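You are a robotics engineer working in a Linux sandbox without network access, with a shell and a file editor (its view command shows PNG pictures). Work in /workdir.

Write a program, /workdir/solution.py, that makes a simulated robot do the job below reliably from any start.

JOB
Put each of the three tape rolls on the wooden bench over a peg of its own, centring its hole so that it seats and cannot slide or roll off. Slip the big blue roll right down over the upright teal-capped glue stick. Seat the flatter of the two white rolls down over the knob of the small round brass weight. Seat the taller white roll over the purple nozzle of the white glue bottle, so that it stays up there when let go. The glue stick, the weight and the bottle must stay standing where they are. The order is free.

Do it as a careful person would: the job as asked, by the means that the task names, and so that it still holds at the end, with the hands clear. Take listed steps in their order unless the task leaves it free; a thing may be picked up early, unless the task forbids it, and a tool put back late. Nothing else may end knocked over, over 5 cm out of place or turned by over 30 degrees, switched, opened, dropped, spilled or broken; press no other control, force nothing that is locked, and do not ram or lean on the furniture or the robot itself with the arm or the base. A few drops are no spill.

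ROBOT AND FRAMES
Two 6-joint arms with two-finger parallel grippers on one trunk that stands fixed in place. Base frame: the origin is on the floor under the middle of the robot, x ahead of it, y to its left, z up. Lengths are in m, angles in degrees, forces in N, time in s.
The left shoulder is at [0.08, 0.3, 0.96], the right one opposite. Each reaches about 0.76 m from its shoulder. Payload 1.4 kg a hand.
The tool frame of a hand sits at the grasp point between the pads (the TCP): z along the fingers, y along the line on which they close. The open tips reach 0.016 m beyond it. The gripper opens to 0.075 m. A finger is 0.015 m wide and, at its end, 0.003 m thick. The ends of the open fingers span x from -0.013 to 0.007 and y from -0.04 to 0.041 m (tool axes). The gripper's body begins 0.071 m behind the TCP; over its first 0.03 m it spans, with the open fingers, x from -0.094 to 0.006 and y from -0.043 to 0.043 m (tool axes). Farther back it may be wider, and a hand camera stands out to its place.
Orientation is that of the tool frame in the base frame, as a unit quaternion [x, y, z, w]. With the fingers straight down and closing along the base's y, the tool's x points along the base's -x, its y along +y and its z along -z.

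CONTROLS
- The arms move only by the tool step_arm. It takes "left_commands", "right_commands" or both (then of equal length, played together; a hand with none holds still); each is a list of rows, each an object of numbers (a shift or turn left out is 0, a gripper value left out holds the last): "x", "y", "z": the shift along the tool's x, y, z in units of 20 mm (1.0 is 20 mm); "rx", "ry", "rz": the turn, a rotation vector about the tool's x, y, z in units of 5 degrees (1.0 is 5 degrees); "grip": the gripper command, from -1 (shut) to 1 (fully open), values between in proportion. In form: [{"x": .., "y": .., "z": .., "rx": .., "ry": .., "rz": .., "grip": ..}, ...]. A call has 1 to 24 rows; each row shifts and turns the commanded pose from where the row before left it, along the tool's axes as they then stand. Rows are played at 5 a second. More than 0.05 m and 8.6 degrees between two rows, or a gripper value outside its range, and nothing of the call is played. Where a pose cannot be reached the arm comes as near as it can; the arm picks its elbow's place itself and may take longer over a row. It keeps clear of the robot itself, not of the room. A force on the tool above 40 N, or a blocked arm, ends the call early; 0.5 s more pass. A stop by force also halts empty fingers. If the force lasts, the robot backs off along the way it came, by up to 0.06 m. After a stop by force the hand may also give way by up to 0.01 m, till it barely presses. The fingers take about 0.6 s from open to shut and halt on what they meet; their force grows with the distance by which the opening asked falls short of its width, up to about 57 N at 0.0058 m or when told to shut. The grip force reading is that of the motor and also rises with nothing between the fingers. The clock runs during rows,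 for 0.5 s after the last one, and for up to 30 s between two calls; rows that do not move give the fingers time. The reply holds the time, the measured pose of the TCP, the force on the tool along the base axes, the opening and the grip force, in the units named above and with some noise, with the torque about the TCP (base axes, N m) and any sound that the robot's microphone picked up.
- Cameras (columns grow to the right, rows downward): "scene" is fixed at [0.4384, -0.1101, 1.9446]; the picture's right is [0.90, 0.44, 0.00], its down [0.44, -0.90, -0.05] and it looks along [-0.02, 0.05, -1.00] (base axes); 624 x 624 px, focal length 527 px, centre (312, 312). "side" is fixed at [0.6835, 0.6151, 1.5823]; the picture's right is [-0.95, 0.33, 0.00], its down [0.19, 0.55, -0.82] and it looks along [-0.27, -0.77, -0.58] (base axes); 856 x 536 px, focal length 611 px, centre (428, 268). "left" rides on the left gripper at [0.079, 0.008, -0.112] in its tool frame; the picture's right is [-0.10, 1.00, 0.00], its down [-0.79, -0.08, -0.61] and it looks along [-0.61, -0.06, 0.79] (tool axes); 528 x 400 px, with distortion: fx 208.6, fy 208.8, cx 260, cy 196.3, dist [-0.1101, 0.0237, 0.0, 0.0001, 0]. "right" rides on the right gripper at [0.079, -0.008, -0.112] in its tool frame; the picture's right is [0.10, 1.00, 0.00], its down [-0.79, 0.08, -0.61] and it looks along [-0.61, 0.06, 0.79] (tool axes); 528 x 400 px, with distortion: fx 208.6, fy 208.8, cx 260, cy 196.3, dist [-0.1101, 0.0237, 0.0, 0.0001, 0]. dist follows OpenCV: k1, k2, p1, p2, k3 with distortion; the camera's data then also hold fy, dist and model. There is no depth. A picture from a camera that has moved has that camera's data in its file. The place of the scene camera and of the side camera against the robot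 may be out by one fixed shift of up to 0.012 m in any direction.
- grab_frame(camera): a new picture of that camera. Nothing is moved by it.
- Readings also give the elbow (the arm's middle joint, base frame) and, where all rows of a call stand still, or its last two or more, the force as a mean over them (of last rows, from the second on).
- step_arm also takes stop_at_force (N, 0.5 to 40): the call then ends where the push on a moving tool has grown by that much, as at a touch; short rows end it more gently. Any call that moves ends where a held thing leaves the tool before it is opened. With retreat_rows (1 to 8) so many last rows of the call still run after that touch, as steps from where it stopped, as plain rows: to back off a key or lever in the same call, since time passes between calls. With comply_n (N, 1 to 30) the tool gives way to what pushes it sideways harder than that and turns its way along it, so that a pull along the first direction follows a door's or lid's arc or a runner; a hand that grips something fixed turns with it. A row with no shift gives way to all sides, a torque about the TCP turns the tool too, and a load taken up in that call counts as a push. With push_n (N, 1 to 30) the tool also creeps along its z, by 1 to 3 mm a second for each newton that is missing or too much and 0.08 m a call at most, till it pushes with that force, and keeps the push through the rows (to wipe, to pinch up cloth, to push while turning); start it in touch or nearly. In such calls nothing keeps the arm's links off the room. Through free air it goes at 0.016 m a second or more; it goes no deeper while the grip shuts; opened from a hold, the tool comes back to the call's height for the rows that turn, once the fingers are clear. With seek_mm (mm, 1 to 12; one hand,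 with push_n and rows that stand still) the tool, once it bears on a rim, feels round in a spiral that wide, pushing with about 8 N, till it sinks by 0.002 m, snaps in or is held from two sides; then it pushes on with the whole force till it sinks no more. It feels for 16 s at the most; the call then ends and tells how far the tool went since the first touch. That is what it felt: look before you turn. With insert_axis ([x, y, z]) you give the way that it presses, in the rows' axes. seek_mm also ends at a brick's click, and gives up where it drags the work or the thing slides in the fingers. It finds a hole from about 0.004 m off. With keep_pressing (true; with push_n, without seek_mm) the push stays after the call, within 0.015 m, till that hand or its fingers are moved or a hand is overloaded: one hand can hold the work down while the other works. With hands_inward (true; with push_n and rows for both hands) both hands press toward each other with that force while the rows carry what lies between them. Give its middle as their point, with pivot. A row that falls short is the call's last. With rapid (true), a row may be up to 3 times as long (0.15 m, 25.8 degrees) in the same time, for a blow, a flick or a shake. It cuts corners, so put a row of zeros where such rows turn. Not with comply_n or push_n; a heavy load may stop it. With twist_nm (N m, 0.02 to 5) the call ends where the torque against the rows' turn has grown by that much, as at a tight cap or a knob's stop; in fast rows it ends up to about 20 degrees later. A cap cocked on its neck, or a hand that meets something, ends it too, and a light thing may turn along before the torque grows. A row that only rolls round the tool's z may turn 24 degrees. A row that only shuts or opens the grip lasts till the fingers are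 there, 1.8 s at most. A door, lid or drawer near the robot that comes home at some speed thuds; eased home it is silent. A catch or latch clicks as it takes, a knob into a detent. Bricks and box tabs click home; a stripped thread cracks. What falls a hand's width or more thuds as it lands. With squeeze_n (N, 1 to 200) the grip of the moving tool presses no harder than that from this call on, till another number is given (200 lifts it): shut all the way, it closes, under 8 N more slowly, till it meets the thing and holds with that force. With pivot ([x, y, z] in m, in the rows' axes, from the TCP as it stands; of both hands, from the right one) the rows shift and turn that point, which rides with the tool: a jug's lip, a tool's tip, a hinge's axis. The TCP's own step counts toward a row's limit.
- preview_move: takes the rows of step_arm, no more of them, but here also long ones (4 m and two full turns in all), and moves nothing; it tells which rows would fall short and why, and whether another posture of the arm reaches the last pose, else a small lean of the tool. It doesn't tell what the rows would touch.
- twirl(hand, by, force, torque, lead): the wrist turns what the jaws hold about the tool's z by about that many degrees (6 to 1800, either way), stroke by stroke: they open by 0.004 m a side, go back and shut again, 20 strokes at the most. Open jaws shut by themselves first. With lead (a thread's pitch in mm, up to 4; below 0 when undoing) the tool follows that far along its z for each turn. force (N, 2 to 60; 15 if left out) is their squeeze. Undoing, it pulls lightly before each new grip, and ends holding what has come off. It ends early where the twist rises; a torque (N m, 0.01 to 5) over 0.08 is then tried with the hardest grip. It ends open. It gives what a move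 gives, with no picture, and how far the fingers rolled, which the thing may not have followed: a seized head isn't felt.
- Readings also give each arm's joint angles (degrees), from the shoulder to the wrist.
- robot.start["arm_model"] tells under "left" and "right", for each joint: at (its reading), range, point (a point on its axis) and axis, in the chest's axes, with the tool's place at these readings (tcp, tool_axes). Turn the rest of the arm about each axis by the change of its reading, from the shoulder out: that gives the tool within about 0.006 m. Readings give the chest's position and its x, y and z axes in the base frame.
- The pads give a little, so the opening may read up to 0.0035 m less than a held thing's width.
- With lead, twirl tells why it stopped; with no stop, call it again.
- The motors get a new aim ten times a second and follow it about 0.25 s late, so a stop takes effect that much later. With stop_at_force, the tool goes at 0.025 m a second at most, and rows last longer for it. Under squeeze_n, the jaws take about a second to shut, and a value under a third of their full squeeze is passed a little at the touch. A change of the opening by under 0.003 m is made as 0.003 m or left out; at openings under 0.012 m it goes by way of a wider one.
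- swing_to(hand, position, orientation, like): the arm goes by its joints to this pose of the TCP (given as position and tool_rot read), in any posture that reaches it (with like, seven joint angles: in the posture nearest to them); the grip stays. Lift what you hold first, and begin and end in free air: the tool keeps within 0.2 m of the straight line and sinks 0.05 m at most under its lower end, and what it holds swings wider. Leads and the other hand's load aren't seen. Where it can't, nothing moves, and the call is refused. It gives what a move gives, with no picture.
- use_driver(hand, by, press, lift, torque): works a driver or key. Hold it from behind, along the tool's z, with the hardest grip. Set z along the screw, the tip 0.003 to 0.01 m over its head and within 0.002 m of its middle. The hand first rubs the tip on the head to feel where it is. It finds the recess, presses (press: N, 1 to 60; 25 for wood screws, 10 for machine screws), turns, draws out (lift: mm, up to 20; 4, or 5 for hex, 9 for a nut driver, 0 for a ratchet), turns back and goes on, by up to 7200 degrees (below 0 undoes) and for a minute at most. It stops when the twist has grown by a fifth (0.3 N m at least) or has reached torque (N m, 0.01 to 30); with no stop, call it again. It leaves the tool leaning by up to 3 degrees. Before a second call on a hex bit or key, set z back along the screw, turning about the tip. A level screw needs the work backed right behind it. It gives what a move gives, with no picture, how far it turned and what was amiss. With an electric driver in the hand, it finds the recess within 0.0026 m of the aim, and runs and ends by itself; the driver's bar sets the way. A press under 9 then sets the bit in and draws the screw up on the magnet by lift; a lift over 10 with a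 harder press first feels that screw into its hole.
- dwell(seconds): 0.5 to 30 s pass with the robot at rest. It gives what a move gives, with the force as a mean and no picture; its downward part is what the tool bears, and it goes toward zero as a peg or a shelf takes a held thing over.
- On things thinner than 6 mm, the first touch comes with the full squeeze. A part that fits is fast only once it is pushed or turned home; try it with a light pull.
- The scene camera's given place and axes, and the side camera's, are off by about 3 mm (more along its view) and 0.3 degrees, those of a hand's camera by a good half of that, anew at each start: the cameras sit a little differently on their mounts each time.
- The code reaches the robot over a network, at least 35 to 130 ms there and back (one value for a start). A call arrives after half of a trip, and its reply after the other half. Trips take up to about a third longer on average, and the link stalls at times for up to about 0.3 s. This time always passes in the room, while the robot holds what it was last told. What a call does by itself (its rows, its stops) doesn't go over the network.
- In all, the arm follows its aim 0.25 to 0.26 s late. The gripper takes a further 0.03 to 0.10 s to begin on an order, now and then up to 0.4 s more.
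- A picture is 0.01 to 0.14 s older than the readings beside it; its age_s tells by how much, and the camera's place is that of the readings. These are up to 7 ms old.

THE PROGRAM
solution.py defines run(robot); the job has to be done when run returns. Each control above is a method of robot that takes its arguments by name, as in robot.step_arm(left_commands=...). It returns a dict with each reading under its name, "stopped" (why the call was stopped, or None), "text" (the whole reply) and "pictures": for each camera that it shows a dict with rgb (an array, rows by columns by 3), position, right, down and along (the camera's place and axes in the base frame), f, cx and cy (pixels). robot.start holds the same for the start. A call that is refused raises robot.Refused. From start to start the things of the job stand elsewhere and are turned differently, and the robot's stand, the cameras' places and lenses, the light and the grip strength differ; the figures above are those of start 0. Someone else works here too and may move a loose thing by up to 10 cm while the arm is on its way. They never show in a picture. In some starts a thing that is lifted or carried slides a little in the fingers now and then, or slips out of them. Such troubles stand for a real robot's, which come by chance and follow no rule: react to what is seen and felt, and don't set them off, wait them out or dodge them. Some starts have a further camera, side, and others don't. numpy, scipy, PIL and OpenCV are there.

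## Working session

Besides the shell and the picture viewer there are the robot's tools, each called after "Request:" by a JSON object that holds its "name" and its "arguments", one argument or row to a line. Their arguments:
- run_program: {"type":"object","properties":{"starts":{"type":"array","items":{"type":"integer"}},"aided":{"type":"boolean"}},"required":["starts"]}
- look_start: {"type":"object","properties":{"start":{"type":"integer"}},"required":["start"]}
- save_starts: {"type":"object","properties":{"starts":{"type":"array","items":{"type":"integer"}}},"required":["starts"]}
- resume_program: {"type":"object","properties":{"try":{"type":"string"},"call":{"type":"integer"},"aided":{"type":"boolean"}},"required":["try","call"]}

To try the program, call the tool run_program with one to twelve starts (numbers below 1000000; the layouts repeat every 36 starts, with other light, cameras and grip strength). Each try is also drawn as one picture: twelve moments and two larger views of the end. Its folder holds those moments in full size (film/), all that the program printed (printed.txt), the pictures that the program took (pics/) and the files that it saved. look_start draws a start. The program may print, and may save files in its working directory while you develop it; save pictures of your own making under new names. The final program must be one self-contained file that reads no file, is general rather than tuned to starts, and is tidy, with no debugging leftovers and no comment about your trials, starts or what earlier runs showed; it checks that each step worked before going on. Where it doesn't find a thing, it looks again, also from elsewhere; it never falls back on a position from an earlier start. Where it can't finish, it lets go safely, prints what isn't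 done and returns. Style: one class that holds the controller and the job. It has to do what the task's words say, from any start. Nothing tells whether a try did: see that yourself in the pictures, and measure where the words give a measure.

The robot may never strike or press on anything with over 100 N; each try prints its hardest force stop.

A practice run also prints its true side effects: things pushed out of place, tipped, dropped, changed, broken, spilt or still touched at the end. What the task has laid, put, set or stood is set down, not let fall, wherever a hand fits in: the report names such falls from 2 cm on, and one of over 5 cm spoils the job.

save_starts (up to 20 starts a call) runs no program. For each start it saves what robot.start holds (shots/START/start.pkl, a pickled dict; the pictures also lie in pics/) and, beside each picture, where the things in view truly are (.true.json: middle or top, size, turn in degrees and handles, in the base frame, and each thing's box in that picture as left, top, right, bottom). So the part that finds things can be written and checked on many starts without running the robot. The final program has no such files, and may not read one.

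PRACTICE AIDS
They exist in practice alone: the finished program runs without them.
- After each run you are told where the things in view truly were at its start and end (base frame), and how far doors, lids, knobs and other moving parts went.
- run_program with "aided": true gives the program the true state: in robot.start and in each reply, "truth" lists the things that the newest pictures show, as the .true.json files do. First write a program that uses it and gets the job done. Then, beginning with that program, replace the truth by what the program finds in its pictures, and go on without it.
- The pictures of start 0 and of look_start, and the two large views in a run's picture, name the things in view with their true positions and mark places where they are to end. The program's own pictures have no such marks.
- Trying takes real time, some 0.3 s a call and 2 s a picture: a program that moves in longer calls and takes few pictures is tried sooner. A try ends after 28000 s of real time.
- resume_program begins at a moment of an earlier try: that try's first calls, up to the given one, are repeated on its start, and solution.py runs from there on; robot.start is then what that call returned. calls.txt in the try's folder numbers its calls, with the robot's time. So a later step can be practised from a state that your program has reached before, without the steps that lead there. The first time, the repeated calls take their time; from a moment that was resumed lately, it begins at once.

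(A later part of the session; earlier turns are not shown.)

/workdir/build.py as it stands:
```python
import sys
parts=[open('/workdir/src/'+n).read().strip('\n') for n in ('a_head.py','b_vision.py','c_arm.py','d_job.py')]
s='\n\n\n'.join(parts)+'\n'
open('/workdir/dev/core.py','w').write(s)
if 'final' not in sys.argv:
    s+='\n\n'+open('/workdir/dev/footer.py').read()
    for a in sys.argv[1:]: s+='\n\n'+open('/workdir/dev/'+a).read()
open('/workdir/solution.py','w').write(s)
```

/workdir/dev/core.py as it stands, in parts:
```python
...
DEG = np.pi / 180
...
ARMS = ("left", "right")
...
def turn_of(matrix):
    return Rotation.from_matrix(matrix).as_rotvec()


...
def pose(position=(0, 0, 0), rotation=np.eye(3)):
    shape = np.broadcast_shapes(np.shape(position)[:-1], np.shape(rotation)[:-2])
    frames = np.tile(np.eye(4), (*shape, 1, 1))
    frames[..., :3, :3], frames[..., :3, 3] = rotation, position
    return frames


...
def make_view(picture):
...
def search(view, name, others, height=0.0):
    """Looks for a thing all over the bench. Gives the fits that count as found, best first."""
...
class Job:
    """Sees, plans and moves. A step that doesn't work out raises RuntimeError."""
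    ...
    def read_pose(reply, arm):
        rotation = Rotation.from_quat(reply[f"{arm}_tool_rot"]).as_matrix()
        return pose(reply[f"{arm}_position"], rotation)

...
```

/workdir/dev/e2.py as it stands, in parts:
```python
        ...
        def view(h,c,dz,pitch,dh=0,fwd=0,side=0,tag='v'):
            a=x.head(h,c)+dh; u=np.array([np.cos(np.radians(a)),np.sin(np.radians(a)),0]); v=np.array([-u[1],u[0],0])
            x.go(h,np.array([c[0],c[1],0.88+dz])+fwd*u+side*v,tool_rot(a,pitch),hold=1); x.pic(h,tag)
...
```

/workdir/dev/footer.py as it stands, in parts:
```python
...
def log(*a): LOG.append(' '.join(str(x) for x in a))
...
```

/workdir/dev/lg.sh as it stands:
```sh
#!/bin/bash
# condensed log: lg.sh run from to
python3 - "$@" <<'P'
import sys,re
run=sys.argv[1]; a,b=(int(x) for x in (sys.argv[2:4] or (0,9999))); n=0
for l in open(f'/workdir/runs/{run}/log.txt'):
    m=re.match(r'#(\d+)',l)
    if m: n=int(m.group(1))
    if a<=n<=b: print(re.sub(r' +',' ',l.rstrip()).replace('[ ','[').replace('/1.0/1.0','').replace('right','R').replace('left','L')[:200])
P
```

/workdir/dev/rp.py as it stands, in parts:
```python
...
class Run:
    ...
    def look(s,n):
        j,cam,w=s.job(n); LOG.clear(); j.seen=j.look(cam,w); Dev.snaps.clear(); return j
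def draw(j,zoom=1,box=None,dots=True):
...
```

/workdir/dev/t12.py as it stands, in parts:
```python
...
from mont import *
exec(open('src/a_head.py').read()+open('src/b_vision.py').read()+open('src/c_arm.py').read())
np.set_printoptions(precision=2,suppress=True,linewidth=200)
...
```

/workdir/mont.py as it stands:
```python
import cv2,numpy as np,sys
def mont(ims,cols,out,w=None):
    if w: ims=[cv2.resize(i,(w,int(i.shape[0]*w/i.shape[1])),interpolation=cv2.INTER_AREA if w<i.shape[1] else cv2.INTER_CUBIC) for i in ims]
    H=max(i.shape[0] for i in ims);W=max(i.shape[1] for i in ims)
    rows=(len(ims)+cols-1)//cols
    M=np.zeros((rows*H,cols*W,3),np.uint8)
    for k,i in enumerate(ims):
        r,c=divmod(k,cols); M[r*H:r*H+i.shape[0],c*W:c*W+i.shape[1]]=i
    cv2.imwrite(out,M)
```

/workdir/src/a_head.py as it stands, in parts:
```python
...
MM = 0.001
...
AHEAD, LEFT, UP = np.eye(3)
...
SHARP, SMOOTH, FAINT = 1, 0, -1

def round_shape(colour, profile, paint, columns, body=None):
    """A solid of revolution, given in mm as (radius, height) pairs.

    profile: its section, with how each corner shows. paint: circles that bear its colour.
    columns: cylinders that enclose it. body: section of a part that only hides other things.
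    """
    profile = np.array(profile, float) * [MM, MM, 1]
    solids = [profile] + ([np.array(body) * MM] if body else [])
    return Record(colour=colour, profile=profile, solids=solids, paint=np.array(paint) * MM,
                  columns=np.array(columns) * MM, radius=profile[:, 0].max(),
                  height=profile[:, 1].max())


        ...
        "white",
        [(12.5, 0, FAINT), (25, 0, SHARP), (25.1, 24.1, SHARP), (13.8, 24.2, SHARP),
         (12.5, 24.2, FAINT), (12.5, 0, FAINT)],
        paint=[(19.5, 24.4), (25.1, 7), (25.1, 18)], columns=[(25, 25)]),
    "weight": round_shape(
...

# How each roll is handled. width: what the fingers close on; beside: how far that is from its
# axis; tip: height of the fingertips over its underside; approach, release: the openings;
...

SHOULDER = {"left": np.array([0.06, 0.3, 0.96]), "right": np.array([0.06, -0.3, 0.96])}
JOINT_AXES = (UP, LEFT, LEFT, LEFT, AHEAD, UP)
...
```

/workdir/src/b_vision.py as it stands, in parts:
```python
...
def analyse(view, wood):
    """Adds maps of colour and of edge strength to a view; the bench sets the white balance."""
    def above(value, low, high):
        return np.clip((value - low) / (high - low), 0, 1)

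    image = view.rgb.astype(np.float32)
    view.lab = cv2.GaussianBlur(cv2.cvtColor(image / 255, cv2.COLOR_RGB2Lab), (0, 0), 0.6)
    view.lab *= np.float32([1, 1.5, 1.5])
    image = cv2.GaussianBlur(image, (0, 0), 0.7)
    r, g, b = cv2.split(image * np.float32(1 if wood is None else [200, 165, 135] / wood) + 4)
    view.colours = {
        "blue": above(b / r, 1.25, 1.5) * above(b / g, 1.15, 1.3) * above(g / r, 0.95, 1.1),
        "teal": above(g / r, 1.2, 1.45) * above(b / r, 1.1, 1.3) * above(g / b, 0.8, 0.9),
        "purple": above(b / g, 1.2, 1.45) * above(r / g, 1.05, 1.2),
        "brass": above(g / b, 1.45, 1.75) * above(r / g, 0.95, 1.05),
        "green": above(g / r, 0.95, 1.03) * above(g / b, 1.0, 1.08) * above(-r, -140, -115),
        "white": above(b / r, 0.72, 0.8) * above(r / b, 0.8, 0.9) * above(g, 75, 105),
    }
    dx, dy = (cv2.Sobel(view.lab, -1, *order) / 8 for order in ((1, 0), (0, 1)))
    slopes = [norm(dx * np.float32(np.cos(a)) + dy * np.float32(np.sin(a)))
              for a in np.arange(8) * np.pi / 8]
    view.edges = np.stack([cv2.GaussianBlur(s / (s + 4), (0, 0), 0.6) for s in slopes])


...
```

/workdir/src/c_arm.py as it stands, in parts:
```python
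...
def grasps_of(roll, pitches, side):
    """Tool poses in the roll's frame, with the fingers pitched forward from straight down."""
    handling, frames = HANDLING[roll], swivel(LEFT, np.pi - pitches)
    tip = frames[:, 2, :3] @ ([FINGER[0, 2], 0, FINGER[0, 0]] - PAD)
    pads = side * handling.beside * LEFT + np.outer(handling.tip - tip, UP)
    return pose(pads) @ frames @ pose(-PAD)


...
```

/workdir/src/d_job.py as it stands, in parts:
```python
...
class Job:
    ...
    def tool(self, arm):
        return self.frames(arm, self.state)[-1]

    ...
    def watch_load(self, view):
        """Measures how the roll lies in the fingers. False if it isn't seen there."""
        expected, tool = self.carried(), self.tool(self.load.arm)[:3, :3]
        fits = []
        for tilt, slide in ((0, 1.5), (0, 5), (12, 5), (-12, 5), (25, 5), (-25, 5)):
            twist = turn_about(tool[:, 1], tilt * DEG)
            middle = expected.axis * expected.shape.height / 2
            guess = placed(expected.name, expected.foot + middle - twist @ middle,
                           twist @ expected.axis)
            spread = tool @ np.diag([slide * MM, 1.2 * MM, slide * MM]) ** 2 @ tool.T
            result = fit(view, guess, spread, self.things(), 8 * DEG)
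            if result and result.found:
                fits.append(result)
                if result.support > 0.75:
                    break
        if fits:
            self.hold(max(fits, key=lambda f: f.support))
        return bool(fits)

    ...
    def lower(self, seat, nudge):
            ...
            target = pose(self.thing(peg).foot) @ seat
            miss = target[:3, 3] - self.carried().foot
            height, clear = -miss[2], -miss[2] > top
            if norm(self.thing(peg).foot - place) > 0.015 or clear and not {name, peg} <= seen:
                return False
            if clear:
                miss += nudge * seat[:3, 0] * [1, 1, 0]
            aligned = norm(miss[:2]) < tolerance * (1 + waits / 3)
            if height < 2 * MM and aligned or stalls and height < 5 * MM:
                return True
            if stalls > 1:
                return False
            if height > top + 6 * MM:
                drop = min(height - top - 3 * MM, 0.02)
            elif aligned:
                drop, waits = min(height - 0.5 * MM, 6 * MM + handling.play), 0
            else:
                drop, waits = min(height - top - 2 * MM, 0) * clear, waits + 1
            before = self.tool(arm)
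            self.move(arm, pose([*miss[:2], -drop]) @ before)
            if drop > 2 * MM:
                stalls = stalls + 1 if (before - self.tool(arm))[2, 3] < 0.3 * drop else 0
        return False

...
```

```bash
cd /workdir; grep "grip" runs/007_start0/log.txt | tr '\n' ' '; cat > /tmp/x.py <<'E'
import sys; sys.path+=['/workdir/dev']
from rp import *
r=Run('007_start0'); ims=[]
for n in (136,149,64,67):
    j=r.look(n); ims.append(draw(j,8,(212,138,98,72)))
mont(ims,2,'v/a.png')
E
python3 /tmp/x.py
```

```text
#9 grip right {'grip': 0.8666666666666669} 0.0701 #17 grip right {'grip': -1.0} 0.0507 #50 grip right {'grip': 0.7600000000000002} 0.0657 #54 grip right {'grip': 0.8666666666666669} 0.0698 #62 grip right {'grip': -1.0} 0.051 #84 grip right {'grip': 0.7600000000000002} 0.066 #90 grip right {'grip': 0.06666666666666665} 0.0396 #101 grip right {'grip': -1.0} 0.0195 #119 grip right {'grip': -0.30666666666666653} 0.0264 #126 grip right {'grip': 0.8666666666666669} 0.0698 #134 grip right {'grip': -1.0} 0.0479 #158 grip right {'grip': 0.7600000000000002} 0.0658 
```

View /workdir/v/a.png

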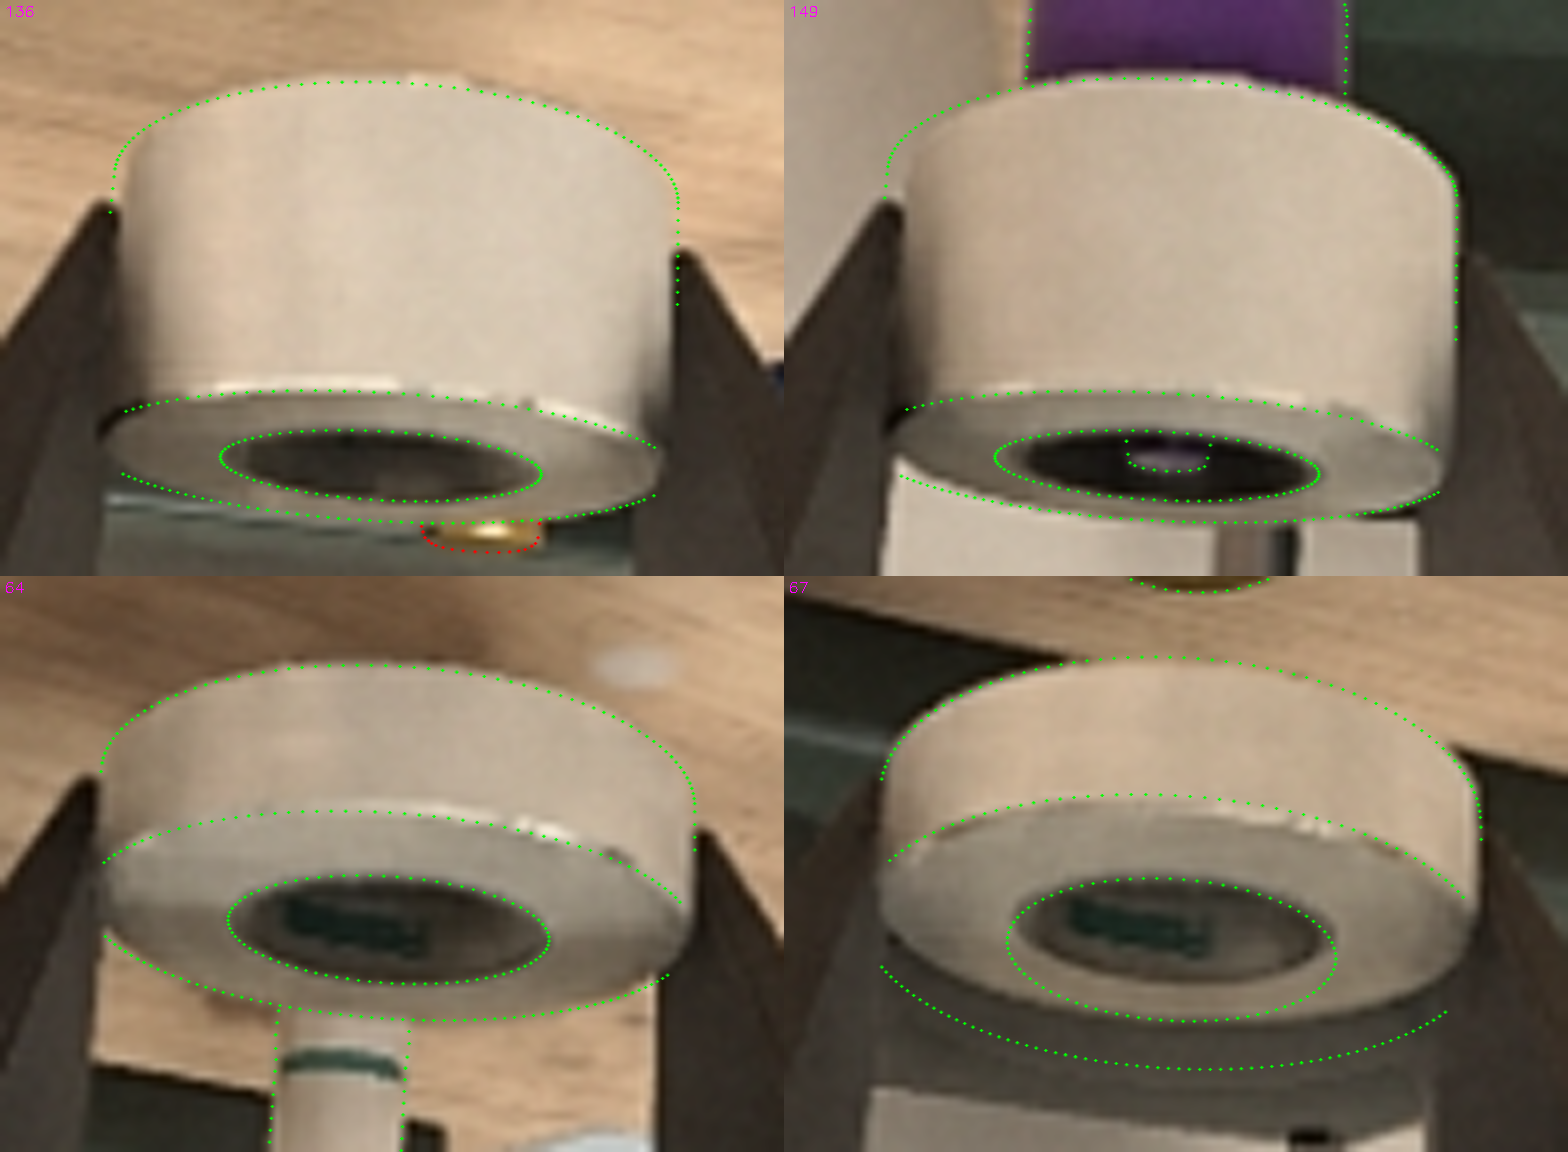

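```bash
cd /workdir; python3 - <<'E'
p='src/a_head.py'; s=open(p).read()
s=s.replace('''[(12.5, 0, FAINT), (25, 0, SHARP), (25.1, 24.1, SHARP), (13.8, 24.2, SHARP),
         (12.5, 24.2, FAINT), (12.5, 0, FAINT)]''','''[(12.4, 0, FAINT), (24.4, 0, SHARP), (24.7, 24.3, SHARP), (13, 24.4, SHARP),
         (12.4, 24.4, FAINT), (12.4, 0, FAINT)]''').replace("paint=[(19.5, 24.4), (25.1, 7), (25.1, 18)]","paint=[(19, 24.6), (25, 7), (25, 18)]")
a=s.index('# How each roll is handled'); b=s.index('SHOULDER =')
s=s[:a]+'''# How each roll is handled, in mm. width: what the fingers close on; beside, beyond: where the
# pads are from its axis; tip: height of the fingertips over its underside; approach, release:
# the openings; seat: its height on the peg; ledge: radius it rests on; play: room round the peg.
HANDLING = {
    "blue roll": in_metres(width=19, beside=47, beyond=6, tip=5, approach=42, release=27,
                           seat=0, ledge=56, play=25),
    "flat roll": in_metres(width=51, beside=0, beyond=0, tip=2, approach=70, release=66,
                           seat=21, ledge=13, play=1),
    "tall roll": in_metres(width=48, beside=0, beyond=0, tip=5, approach=70, release=66,
                           seat=150, ledge=14, play=5),
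}

'''+s[b:]
s=s.replace('''def round_shape(''','''def in_metres(**lengths):
    return Record(**{name: length * MM for name, length in lengths.items()})


def round_shape(''')
open(p,'w').write(s)
p='src/c_arm.py'; s=open(p).read()
s=s.replace("pads = side * handling.beside * LEFT + np.outer(handling.tip - tip, UP)","pads = np.outer(handling.tip - tip, UP) + [handling.beyond, side * handling.beside, 0]")
open(p,'w').write(s)
p='src/b_vision.py'; s=open(p).read()
s=s.replace('"white": above(b / r, 0.72, 0.8)','"white": above(b / r, 0.71, 0.77)')
open(p,'w').write(s)
p='src/d_job.py'; s=open(p).read()
s=s.replace('''            if result and result.found:
                fits.append(result)
                if result.support > 0.75:
                    break
''','''            if result and result.support > 0.55:
                fits.append(result)
                if result.support > 0.7 and not tilt:
                    break
''')
a=s.index("            if height < 2 * MM and aligned"); b=s.index("            before = self.tool(arm)")
s=s[:a]+'''            if height < (2.5 + 3 * stalls) * MM:
                return True
            if stalls > 1:
                return False
            if height > top + 7 * MM:
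                drop = min(height - top - 4 * MM, 0.02)
            elif aligned:
                drop, waits = min(height - 1 * MM, 6 * MM + handling.play), 0
            else:
                drop, waits = min(height - top - 2 * MM, 0) * clear, waits + 1
'''+s[b:]
s=s.replace("if drop > 2 * MM:","if drop > 0:")
open(p,'w').write(s)
E
python3 build.py
```

```text
(no output)
```

Request:
{"name": "run_program", "arguments": {
  "starts": [1,2,3,4],
  "aided": true
}}

```text
start 1: the program ran to its end; ended at 310 s after 260 calls; force stops 0; side effects: none; picture: runs/008_start1/film.png
truly, at the start (base frame, m): masking tape middle [0.584, 0.168, 0.892], turned -74.0 degrees; glue stick middle [0.503, 0.063, 0.928], turned 82.0 degrees; narrow tape roll middle [0.43, 0.001, 0.886], turned 130.0 degrees; brass paper weight middle [0.5, -0.088, 0.902], turned -64.0 degrees; medium tape roll middle [0.482, -0.198, 0.892], turned -46.0 degrees; glue bottle middle [0.659, -0.162, 0.967], turned -142.0 degrees; light pad middle [0.61, 0.51, 0.888], turned -90.0 degrees; right press bench drawer middle [0.608, 0.133, 0.741], slid to 0.0 (shut 0.0, open 0.385)
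truly, at the end (base frame, m): masking tape middle [0.504, 0.066, 0.892], turned -77.0 degrees; glue stick middle [0.503, 0.063, 0.928], turned 82.0 degrees; narrow tape roll middle [0.503, -0.086, 0.907], turned 116.0 degrees; brass paper weight middle [0.502, -0.087, 0.902], turned -65.0 degrees; medium tape roll middle [0.495, -0.196, 0.892], turned -41.0 degrees; glue bottle middle [0.659, -0.162, 0.967], turned -142.0 degrees; light pad middle [0.61, 0.51, 0.888], turned -90.0 degrees
truly, parts that move: right press bench drawer slides from 0 (shut) to 385 (open) mm: 0 at the start, 0 to 0 on the way, 0 at the end; screw press platen slides from 0 (shut) to 60 (open) mm: 0 at the start, 0 to 0 on the way, 0 at the end; screw press bar turns from 0 (shut) to 200 (open) degrees: 0 at the start, 0 to 0 on the way, 0 at the end
Setback: the blue roll doesn't go over the glue stick.
  at call 124 seat
Setback: row 15 steps farther than a row can; nothing moved.
  at call 199 seat
Setback: row 1 steps farther than a row can; nothing moved.
  at call 200 lift
Setback: row 1 steps farther than a row can; nothing moved.
  at call 228 seat
Setback: the tall roll is no longer where it was.
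  at call 242 pick
Setback: the tall roll is no longer where it was.
  at call 249 pick
Setback: the tall roll is no longer where it was.
  at call 256 pick
Not done: the tall roll is not on the bottle.
calls 260 pics 116 t 309.6 real 409

start 2: the program ran to its end; ended at 140 s after 114 calls; force stops 0; side effects: none; picture: runs/008_start2/film.png
truly, at the start (base frame, m): masking tape middle [0.537, 0.153, 0.892], turned -75.0 degrees; glue stick middle [0.487, 0.056, 0.928], turned -94.0 degrees; narrow tape roll middle [0.446, -0.127, 0.886], turned -170.0 degrees; brass paper weight middle [0.55, -0.05, 0.902], turned -94.0 degrees; medium tape roll middle [0.468, -0.229, 0.892], turned -132.0 degrees; glue bottle middle [0.494, -0.317, 0.967], turned 53.0 degrees; light pad middle [0.56, 0.46, 0.888], turned -90.0 degrees; right press bench drawer middle [0.558, 0.083, 0.741], slid to 0.0 (shut 0.0, open 0.385)
truly, at the end (base frame, m): masking tape middle [0.489, 0.062, 0.892], turned -87.0 degrees; glue stick middle [0.487, 0.056, 0.928], turned -94.0 degrees; narrow tape roll middle [0.548, -0.051, 0.907], turned -167.0 degrees; brass paper weight middle [0.55, -0.05, 0.902], turned -94.0 degrees; medium tape roll middle [0.494, -0.317, 1.042], turned -114.0 degrees; glue bottle middle [0.494, -0.317, 0.967], turned 53.0 degrees; light pad middle [0.56, 0.46, 0.888], turned -90.0 degrees; light pad key middle [0.47, 0.612, 0.897], slid to -0.0 (shut 0.0, open 0.002)
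truly, parts that move: right press bench drawer slides from 0 (shut) to 385 (open) mm: 0 at the start, 0 to 0 on the way, 0 at the end; light pad key slides from 0 (shut) to 2 (open) mm: -0 at the start, -0 to -0 on the way, -0 at the end; screw press platen slides from 0 (shut) to 60 (open) mm: 0 at the start, 0 to 0 on the way, 0 at the end; screw press bar turns from 0 (shut) to 200 (open) degrees: 0 at the start, 0 to 0 on the way, 0 at the end
calls 114 pics 54 t 138.5 real 182

start 3: the program ran to its end; ended at 155 s after 118 calls; force stops 0; side effects: none; picture: runs/008_start3/film.png
truly, at the start (base frame, m): masking tape middle [0.507, 0.066, 0.892], turned -65.0 degrees; glue stick middle [0.623, -0.053, 0.928], turned 76.0 degrees; narrow tape roll middle [0.417, -0.116, 0.886], turned -8.0 degrees; brass paper weight middle [0.678, -0.137, 0.902], turned 133.0 degrees; medium tape roll middle [0.529, -0.27, 0.892], turned -42.0 degrees; glue bottle middle [0.503, -0.138, 0.967], turned -113.0 degrees; light pad middle [0.61, 0.46, 0.888], turned -90.0 degrees; light pad key middle [0.52, 0.612, 0.897], slid to -0.0 (shut 0.0, open 0.002); right press bench drawer middle [0.608, 0.083, 0.741], slid to 0.0 (shut 0.0, open 0.385)
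truly, at the end (base frame, m): masking tape middle [0.623, -0.049, 0.892], turned -82.0 degrees; glue stick middle [0.623, -0.053, 0.928], turned 76.0 degrees; narrow tape roll middle [0.679, -0.137, 0.907], turned -10.0 degrees; brass paper weight middle [0.678, -0.137, 0.902], turned 133.0 degrees; medium tape roll middle [0.505, -0.137, 1.042], turned -26.0 degrees; glue bottle middle [0.503, -0.138, 0.967], turned -113.0 degrees; light pad middle [0.61, 0.46, 0.888], turned -90.0 degrees; light pad key middle [0.52, 0.612, 0.897], slid to -0.0 (shut 0.0, open 0.002)
truly, parts that move: light pad key slides from 0 (shut) to 2 (open) mm: -0 at the start, -0 to -0 on the way, -0 at the end; right press bench drawer slides from 0 (shut) to 385 (open) mm: 0 at the start, 0 to 0 on the way, 0 at the end; screw press platen slides from 0 (shut) to 60 (open) mm: 0 at the start, 0 to 0 on the way, 0 at the end; screw press bar turns from 0 (shut) to 200 (open) degrees: 0 at the start, 0 to 0 on the way, 0 at the end
calls 118 pics 53 t 153.7 real 194

start 4: the program ran to its end; ended at 434 s after 420 calls; force stops 0; side effects: none; picture: runs/008_start4/film.png
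truly, at the start (base frame, m): masking tape middle [0.601, 0.214, 0.892], turned 174.0 degrees; glue stick middle [0.512, 0.085, 0.928], turned -43.0 degrees; narrow tape roll middle [0.467, -0.041, 0.886], turned 60.0 degrees; brass paper weight middle [0.59, 0.099, 0.902], turned 58.0 degrees; medium tape roll middle [0.458, -0.283, 0.892], turned 30.0 degrees; glue bottle middle [0.562, -0.146, 0.967], turned -149.0 degrees; light pad middle [0.61, 0.51, 0.888], turned -90.0 degrees; right press bench drawer middle [0.608, 0.133, 0.741], slid to 0.0 (shut 0.0, open 0.385); light pad key middle [0.52, 0.662, 0.897], slid to -0.0 (shut 0.0, open 0.002)
truly, at the end (base frame, m): masking tape middle [0.507, 0.082, 0.892], turned 163.0 degrees; glue stick middle [0.512, 0.085, 0.928], turned -43.0 degrees; narrow tape roll middle [0.61, 0.095, 0.907], turned 78.0 degrees; brass paper weight middle [0.609, 0.097, 0.902], turned 58.0 degrees; medium tape roll middle [0.563, -0.145, 1.042], turned 45.0 degrees; glue bottle middle [0.562, -0.146, 0.967], turned -149.0 degrees; light pad middle [0.61, 0.51, 0.888], turned -90.0 degrees
truly, parts that move: right press bench drawer slides from 0 (shut) to 385 (open) mm: 0 at the start, 0 to 0 on the way, 0 at the end; light pad key slides from 0 (shut) to 2 (open) mm: -0 at the start, -0 to -0 on the way, -0 at the end; screw press platen slides from 0 (shut) to 60 (open) mm: 0 at the start, 0 to 0 on the way, 0 at the end; screw press bar turns from 0 (shut) to 200 (open) degrees: 0 at the start, 0 to 0 on the way, 0 at the end
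Setback: the flat roll doesn't go over the weight.
  at call 135 seat
Setback: the flat roll doesn't go over the weight.
  at call 288 seat
calls 420 pics 202 t 433.3 real 616
```

```bash
cd /workdir; python3 - <<'E'
p='dev/lg.sh'; s=open(p).read()
s='''#!/usr/bin/env python3
# condensed log: lg.sh run from to [f = full]
import sys,re
run=sys.argv[1]; a,b=(int(x) for x in (sys.argv[2:4] or (0,9999))); n=0; full='f' in sys.argv; keep=(); out=''
P={'blue':'glue','flat':'weig','tall':'bott'}
for l in open(f'/workdir/runs/{run}/log.txt'):
    m=re.match(r'#(\\d+)',l)
    if m: n=int(m.group(1))
    if l.startswith('PLAN'): keep=(l[5:9],P[l[5:9]]); l=l.split('[')[0]
    if not a<=n<=b: continue
    if ' look ' in l and not full and keep:
        w=l.split(); l=' '.join([w[0],w[2]]+[x for x in w[3:] if x.lstrip('!')[:4] in keep]+([w[-1]] if re.search(r'\\d\\d',w[-1]) and 'chi' in l else []))
    l=re.sub(r' +',' ',l.rstrip()).replace('[ ','[').replace(' ]',']').replace('/1.0/1.0','').replace('/1.0','/1').replace('right','R').replace('left','L').replace(' move','').replace('inhand','in').replace('pitch ','p').replace('side ','s').replace('tilt ','t')
    l=re.sub(r'(?<!\\d)0\\.(?=\\d)','.',l)
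    out+=(l if l.startswith(' in') else '\\n'+l)
print(out)
'''
open(p,'w').write(s)
E
dev/lg.sh 008_start4 9 70
```

```text
#9 grip L {'grip': .8666666666666669} .0699
#10 L 23 [366. -135.7 -107.9] off [-.6 1.3 -2.4]
#11 L flat:.80 weig:.77/1/.3
#12 L 5 [1.9 2.8 -36.] off [1.7 4.1 -2.4]
#13 L flat:.78/.9/1 weig:1.00/1/.2
#14 L 4 [-.2 -1.6 -24.3] off [-.2 -2.3 .6]
#15 L flat:.70/.9/1 weig:1.00/1/.2
#16 L 2 [1.4 -.5 -7.9] off [-.2 -.1 -.5]
#17 grip L {'grip': -1.0} .0508
#18 L 5 [0. 0. 35.] off [-.5 .1 -1.4]
#19 L weig:1.00/1/.2 flat:.76/.8/.8 in [6.9 .3 14.3] p37.7 s1.0 t1.8 rel [-126.9 -138. 34.4] err [-2.3 5.4 1.3] [.4 3.5 0.]
STEP seat
#20 scene weig:.76/.8/1
#21 L 18 [68.3 173.1 35.4] off [3.8 .4 2.4]
#22 L weig:.84 flat:.83/.8/.8 in [7.1 .9 14.6] p36.9 s.2 t1.6 rel [4.4 -2.4 72.5] err [-2.8 3.8 2.3] [-.4 3.2 -0.]
#23 L 3 [-5. .6 -20.] off [-2.1 1.3 -2.]
#24 L weig:.84/1/.8 flat:.77/.8/.9 in [6.4 .2 16.3] p36.1 s.0 t1.3 rel [-1.1 1.4 47.9] err [-1.9 3. -.2] [-.9 2.7 -0.]
#25 L 1 [1.5 -.9 0.] off [-1.6 -1.5 1.6]
#26 L weig:.91/1/.8 flat:.79/.9/.9 in [5.9 .1 17.] p36.1 s.3 t1.3 rel [-1.2 1.9 50.3] err [-1. 2.4 .1] [-.9 2.6 -0.]
#27 L 1 [1.8 -1.3 0.] off [-.8 -.1 .2]
#28 L weig:.93/1/.8 flat:.81/.9/.9 in [6.2 .1 16.6] p36.3 s.3 t1.6 rel [-2. 1.3 50.5] err [-1.8 2.8 .3] [-1. 2.5 -.1]
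#29 L 1 [2.4 -.5 0.] off [-1.3 -.1 .4]
#30 L weig:.94/1/.8 flat:.85/.9/.9 in [6.1 .1 16.5] p36.3 s.2 t1.6 rel [-2.1 1.2 51.3] err [-2. 2.6 .1] [-1. 2.5 -.1]
#31 L 1 [2.4 -.4 0.] off [.2 -0. 0.]
#32 L weig:.93/1/.8 flat:.81/.9/.9 in [6.2 .1 16.4] p36.4 s.3 t1.8 rel [-.7 .6 51.3] err [-2.7 3. 0.] [-1.2 2.5 -.1]
#33 L 1 [.8 -.3 -7.] off [1.5 -.6 1.1]
#34 L weig:.90/1/.7 flat:.76/.7/.9 in [6.4 -.1 16.2] p36.6 s.2 t1.9 rel [0. -.9 45.3] err [-3.1 2.4 0.] [-1.3 2.3 -.1]
#35 L 1 [-.4 .8 -7.] off [2.2 1.1 7.4]
#36 L weig:.86/1/.8 flat:.82/.7/.9 in [6.5 -0. 16.1] p36.9 s.3 t.9 rel [1.2 -1.1 45.5] err [-3.2 3.2 .3] [-1.4 2.3 -.1]
#37 L 1 [-1.5 .6 1.2] off [1.3 -1.4 -.2]
#38 L weig:.90/1/.8 flat:.79/.7/.9 in [6.6 -.3 16.] p36.6 s.9 t.7 rel [.2 -.9 45.6] err [-3.2 2.4 .4] [-1.5 2.3 -.1]
#39 L 1 [-.5 .8 -7.] off [1.2 -.2 6.6]
#40 L weig:.83/1/.7 flat:.77/.7/.8 30,1,1,1 in [7.6 -.3 14.5] p37.3 s.4 t.5 rel [-1.6 -.5 46.3] err [-5.1 2.8 1.1] [-1.5 2.3 -.1]
#41 L 3 [0. 0. 23.5] off [-3.3 .2 2.]
#42 scene weig:.84/1/.3
#43 L 3 [5.4 .5 -2.2] off [-1.7 -.2 -.9]
#44 L weig:.93 flat:.74/.9/.8 in [8. .7 14.] p37.1 s.0 t3.1 rel [-2.9 .7 69.3] err [-5. 4. 2.1] [-1.4 2.4 -.1]
#45 L 3 [4.2 .6 -20.] off [-3.2 -0. -3.6]
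#46 L weig:.86/.9/.7 flat:.78/.8/.9 in [7.3 .4 15.3] p37.3 s.5 t4.1 rel [-1.9 .4 45.3] err [-3.9 3.6 1.] [-1.4 2.3 -.1]
#47 L 1 [3.1 .5 1.4] off [-2.4 -.6 -1.4]
#48 L weig:.93/1/.7 flat:.79/.8/.9 in [6.6 0. 16.3] p37.3 s.8 t4.5 rel [-.9 -0. 44.8] err [-2.9 2.2 .6] [-1.5 2.3 -.1]
#49 L 1 [2. .6 1.9] off [-1. -.5 -2.]
#50 L weig:.93/.9/.7 flat:.79/.8/.9 in [6.7 -0. 16.3] p37.2 s.9 t4.6 rel [-.9 -.1 44.7] err [-3. 2.1 .5] [-1.6 2.3 -.1]
#51 L 1 [2. .6 1.9] off [2.8 -.2 .6]
#52 L weig:.95/1/.8 flat:.85/.9/.9 in [6.8 0. 16.3] p37.1 s.7 t4.3 rel [2.9 -.9 47.6] err [-3.3 2.2 .3] [-1.7 2.2 -.2]
#53 L 1 [-1.9 -0. 0.] off [2.8 .2 -1.6]
#54 L weig:.81/1/.8 flat:.78/.8/.9 in [6.8 0. 16.2] p37.3 s.7 t4.2 rel [3.3 -.9 45.2] err [-2.9 2.2 -0.] [-1.7 2.2 -.1]
#55 L 1 [-2.3 -.2 1.5] off [2.5 .3 -1.1]
#56 L weig:.84/1/.8 flat:.77/.9/.9 in [6.9 .2 16.1] p37.2 s.5 t3.8 rel [2.7 -.5 45.4] err [-3.7 2.5 .1] [-1.8 2.2 -.2]
#57 L 1 [-1.6 -.3 -7.] off [1.9 -.1 7.2]
#58 L weig:.83/1/.8 flat:.81/.8/.9 in [7. .2 15.9] p37.3 s.3 t2.6 rel [2.6 -.4 45.5] err [-4. 2.7 .2] [-1.9 2.2 -.2]
#59 L 1 [-1.4 -.4 1.2] off [2.4 -1.4 -1.3]
#60 L weig:.88/1/.8 flat:.82/.8/.9 in [6.8 .1 16.3] p37.0 s.5 t2.0 rel [2.9 -.5 45.3] err [-2.8 2.6 0.] [-1.9 2.2 -.2]
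#61 L 1 [-1.7 -.3 1.4] off [1.3 -.3 -1.3]
#62 L weig:.84/1/.8 flat:.83/.8/.9 in [6.6 .1 16.5] p37.0 s.4 t2.0 rel [2.1 -.3 45.2] err [-2.5 2.8 -.1] [-1.8 2.2 -.2]
#63 L 1 [-.9 -.3 -7.] off [1.4 .2 6.5]
#64 L weig:.85/1/.8 flat:.81/.7/.9 in [6.8 -0. 16.3] p37.0 s.4 t1.3 rel [1.6 -.2 45.3] err [-3.1 2.9 0.] [-1.8 2.2 -.2]
#65 L 4 [0. 0. 24.4] off [-5.4 .5 -6.1]
#66 scene !weig:.81/.0/.3
#67 sweig:.88/1/.4
#68 L 6 [4. -1. 5.3] off [-4.4 2.5 -11.6]
#69 L weig:.86/1/.7 flat:.76/.9/.8 in [7.1 -.6 15.7] p37.7 s.7 t2.5 rel [-4.8 5.2 57.] err [-2.1 1.4 .7] [.4 1.3 -.2]
#70 L 2 [5.3 -3.4 -9.] off [1.6 -.8 9.6]
```

```bash
cd /workdir; cat > /tmp/x.py <<'E'
import sys; sys.path+=['/workdir/dev']
from rp import *
ims=[]
for run,ns in (('008_start4',(15,30)),('008_start2',None),('008_start3',None)):
    r=Run(run)
    if ns is None: ns=[n for n,(c,w,d) in r.snaps.items() if d['load'] and d['load'].name=='flat roll' and c==d['load'].arm][2:3]
    for n in ns:
        j=r.look(n); ims.append(draw(j,7,(205 if j.view.camera=='right' else 205,110,112,95)))
mont(ims,2,'v/a.png')
E
python3 /tmp/x.py
```

```text
(no output)
```

View /workdir/v/a.png

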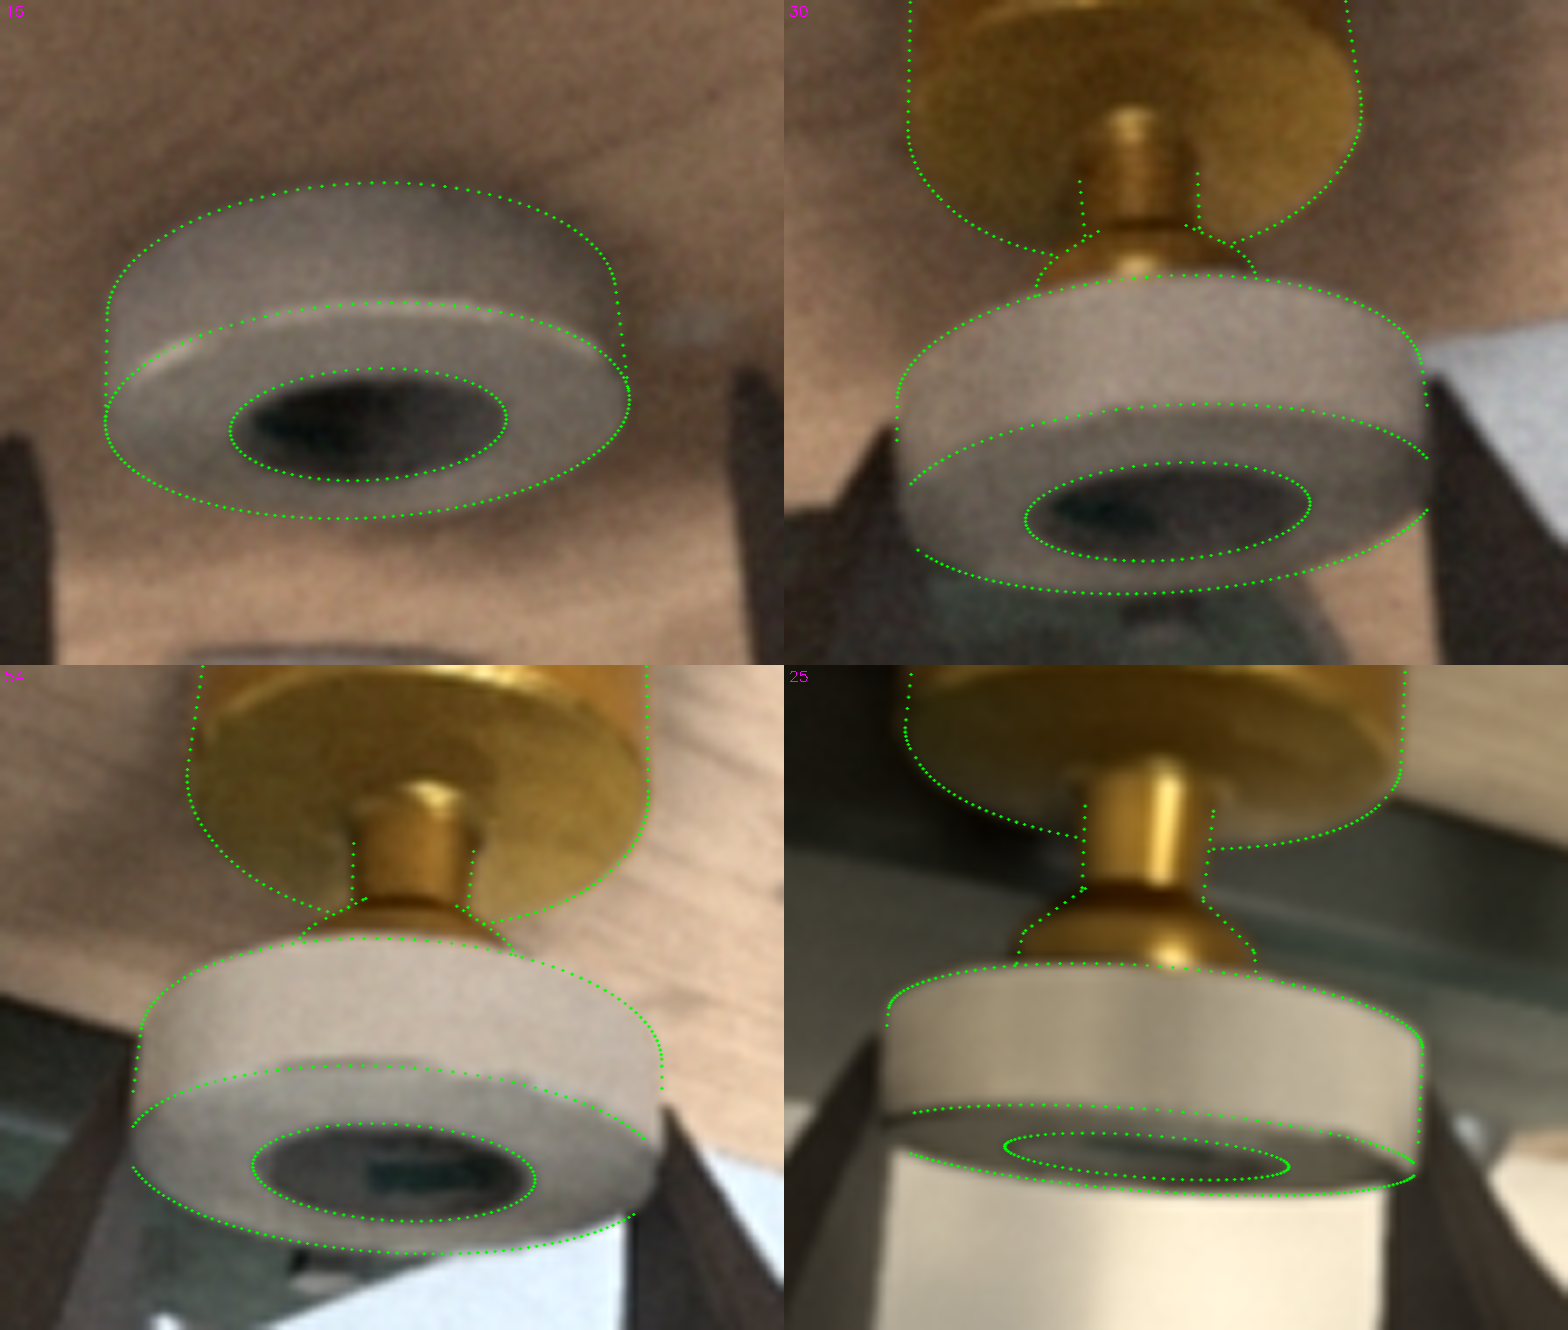

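```bash
cd /workdir; cat > /tmp/x.py <<'E'
import sys; sys.path+=['/workdir/dev']
from rp import *
r=Run(sys.argv[1])
f=lambda v:' '.join('%5.2f'%x for x in v/DEG)
print('   want(q1..q5) | cmd change | got | lag')
for n,arm,q0,c0,want,q1,c1,load in r.moves:
    if int(sys.argv[2])<=n<=int(sys.argv[3]): print(n,f((want-q0)[:5]),'|',f((c1-c0)[:5]),'|',f((q1-q0)[:5]),'|',f((c1-q1)[:5]))
E
python3 /tmp/x.py 008_start4 12 34;  python3 /tmp/x.py 007_start0 68 83
```

```text
   want(q1..q5) | cmd change | got | lag
12  0.55  0.01  8.46 -9.19  0.93 |  1.18 -0.26 10.25 -10.62  0.95 |  0.98  0.38  8.47 -9.67  0.98 |  0.10  0.42  0.53 -0.16  0.34
14 -0.12  0.93  4.08 -4.93  0.07 | -0.55  0.89  4.44 -5.17  0.07 | -0.32  0.88  4.03 -4.83  0.17 | -0.14  0.57  0.59 -0.41  0.25
16 -0.10  0.54  1.05 -1.81 -0.14 | -0.17  0.33  1.36 -1.84 -0.74 | -0.18  0.65  0.93 -1.61 -0.28 | -0.11  0.44  0.72 -0.58 -0.17
18  0.00 -1.40 -5.81  7.22 -0.00 |  0.00 -3.02 -6.74  7.99  0.00 |  0.00 -1.27 -5.82  7.35  0.01 | -0.05 -1.25 -0.52  0.55 -0.03
21 17.85 15.76 -35.60 21.71 -6.96 | 18.17 17.12 -35.14 20.38 -6.70 | 18.01 16.34 -36.92 21.71 -6.59 |  0.14 -0.18  0.78 -0.60 -0.09
23  0.06 -3.40 10.71 -7.32  0.04 |  0.19 -5.24 12.60 -7.90  0.04 |  0.20 -3.79 11.74 -7.65  0.06 |  0.05 -1.22  0.56 -0.26 -0.04
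25 -0.10  0.54 -0.95  0.42 -0.05 | -0.45  1.77 -1.46  1.43 -0.48 | -0.32  0.37 -1.10  0.97 -0.30 | -0.11  0.44 -0.19  0.29 -0.22
27 -0.14  0.66 -1.16  0.52 -0.08 | -0.17  0.27 -0.60  0.45 -0.08 | -0.12  0.26 -0.48  0.16  0.02 | -0.20  0.77 -0.90  0.80 -0.40
29 -0.06  0.84 -1.49  0.65 -0.03 | -0.03  0.50 -0.92  0.46 -0.03 | -0.03  0.51 -1.04  0.61  0.05 | -0.22  0.99 -1.16  0.75 -0.45
31 -0.04  0.88 -1.55  0.68 -0.02 | -0.03  0.47 -0.84  0.35 -0.02 | -0.01  1.02 -1.82  0.85  0.06 | -0.25  0.77 -0.77  0.56 -0.47
33 -0.03  0.04  1.53 -1.56 -0.02 | -0.03 -0.33  3.25 -2.68 -0.02 | -0.12  0.53  0.43 -1.01 -0.12 | -0.16  0.31  1.36 -0.76 -0.32
   want(q1..q5) | cmd change | got | lag
68 -0.08 -0.04  4.64 -4.57 -0.05 | -0.07 -1.93  5.86 -5.27 -0.07 | -0.09  0.08  3.83 -3.49 -0.13 | -0.21 -0.77  0.38 -0.56 -0.17
70 -0.09 -0.53  0.91 -0.35 -0.05 | -0.00 -0.44  0.61  0.02  0.05 | -0.11 -0.32  0.79 -0.15 -0.18 | -0.18 -0.94  0.22 -0.41 -0.06
72 -0.08  0.22  1.16 -1.36 -0.05 |  0.02  1.95  1.35 -1.43  0.09 | -0.07  0.21  1.22 -1.65 -0.02 | -0.20  0.89  0.15 -0.07 -0.13
74 -0.04 -0.27  0.48 -0.18 -0.02 | -0.03 -2.08  0.75 -0.41 -0.02 | -0.24 -0.17  0.44 -0.46 -0.22 | -0.17 -0.97  0.19  0.14 -0.02
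76  0.00 -0.07  1.65 -1.55  0.00 | -0.00 -0.03  1.63 -1.57 -0.00 | -0.05 -0.15  1.75 -1.91 -0.12 | -0.19 -0.86  0.07  0.42 -0.06
78 -0.02 -0.21  0.38 -0.14 -0.01 | -0.02 -0.23  0.38 -0.19 -0.01 | -0.07 -0.04  0.08 -0.07 -0.12 | -0.20 -1.06  0.41  0.23 -0.06
80 -0.02 -0.08  1.66 -1.55 -0.01 | -0.01  0.03  1.48 -1.46 -0.01 | -0.03  0.13  1.07 -1.24 -0.06 | -0.23 -1.19  0.88 -0.05 -0.13
82 -0.00  0.00  1.53 -1.51 -0.00 | -0.00  0.01  1.51 -1.52 -0.00 | -0.01  0.05  1.22 -1.07  0.06 | -0.27 -1.15  1.03 -0.41 -0.24
```

```bash
cd /workdir; cat > /tmp/x.py <<'E'
import sys; sys.path+=['/workdir/dev']
from rp import *
np.set_printoptions(precision=2)
for name,a,b in (('008_start4',22,36),('007_start0',68,83),('008_start2',0,0),('008_start3',0,0)):
    r=Run(name); m=r.snaps[1][2]['mounts']; D={x:[] for x in ARMS}; I={x:[] for x in ARMS}; last=None
    for n,(fn,k,c) in enumerate(r.calls):
        if 'left_position' in c:
            for arm in ARMS:
                if last and arm+'_commands' not in k and arm+'_commands' not in lk: I[arm].append((np.array(c[arm+'_position'])-last[arm+'_position'])*1e3)
            last=c; lk=k
        if fn=='grab_frame' and k['camera'] in ARMS:
            arm=k['camera']; p=dict(c['pictures'][arm],rgb=np.zeros((2,2,3))); v=make_view(p)
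            T=pose(v.eye,v.axes)@np.linalg.inv(m[arm]); R=Job.read_pose(last,arm); d=np.linalg.inv(R)@T
            D[arm].append(np.r_[d[:3,3]*1e3,turn_of(d[:3,:3])/DEG])
            if a<=n<=b: print(n,D[arm][-1],p['age_s'])
    for arm in ARMS: print(name,arm,len(D[arm]),np.mean(D[arm],0),np.std(D[arm],0),'idle',np.std(I[arm],0))
E
python3 /tmp/x.py
```

```text
22 [ 1.48  1.23  0.89 -0.13  0.08  0.05] 0.112
24 [ 0.63  0.39 -0.7  -0.01  0.05  0.04] 0.123
26 [ 0.91  0.39 -0.55  0.04  0.05  0.1 ] 0.136
28 [ 0.71  0.45 -0.42 -0.05  0.05  0.09] 0.131
30 [ 0.57  0.47 -0.34 -0.05 -0.05  0.12] 0.131
32 [ 0.6   0.4  -0.63 -0.04 -0.06  0.12] 0.136
34 [ 1.04 -0.03 -0.29 -0.01 -0.02  0.09] 0.109
36 [ 0.96 -0.46 -0.35  0.01  0.12  0.24] 0.108
008_start4 left 162 [ 0.78  0.26 -0.45 -0.06  0.02  0.07] [0.26 0.27 0.25 0.05 0.05 0.05] idle [0.05 0.08 0.05]
008_start4 right 11 [ 0.42  0.12 -0.05 -0.04 -0.04  0.11] [0.17 0.15 0.15 0.06 0.07 0.03] idle [0.02 0.05 0.03]
69 [0.16 0.56 0.18 0.07 0.03 0.03] 0.046
71 [ 0.32  0.59 -0.07  0.11 -0.02 -0.01] 0.022
73 [ 1.04  1.61  0.46 -0.03  0.07 -0.03] 0.025
75 [0.28 0.17 0.04 0.12 0.06 0.04] 0.041
77 [ 0.05  0.34 -0.09  0.07  0.03  0.07] 0.024
79 [0.04 0.3  0.05 0.07 0.03 0.08] 0.046
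81 [ 0.14  0.18 -0.14  0.02 -0.04 -0.03] 0.049
83 [ 0.06  0.32 -0.   -0.08 -0.05 -0.  ] 0.042
007_start0 left 1 [0.34 0.16 0.12 0.02 0.04 0.08] [0. 0. 0. 0. 0. 0.] idle [0.03 0.04 0.04]
007_start0 right 53 [ 0.18  0.33 -0.16  0.03  0.01  0.02] [0.25 0.28 0.22 0.05 0.05 0.04] idle [0.   0.05 0.  ]
008_start2 left 13 [ 0.94  0.14 -0.08  0.02 -0.01 -0.06] [0.17 0.14 0.17 0.05 0.05 0.04] idle [0.03 0.05 0.06]
008_start2 right 31 [-0.17 -0.   -0.41 -0.09  0.04  0.05] [0.23 0.23 0.25 0.06 0.05 0.05] idle [0.03 0.08 0.04]
008_start3 left 2 [ 0.26 -0.09 -0.56 -0.09 -0.02 -0.04] [0.14 0.05 0.06 0.01 0.01 0.01] idle [0.03 0.03 0.04]
008_start3 right 40 [ 0.44 -0.29  0.19  0.11 -0.1  -0.02] [0.18 0.22 0.15 0.05 0.05 0.04] idle [0.   0.   0.05]
```

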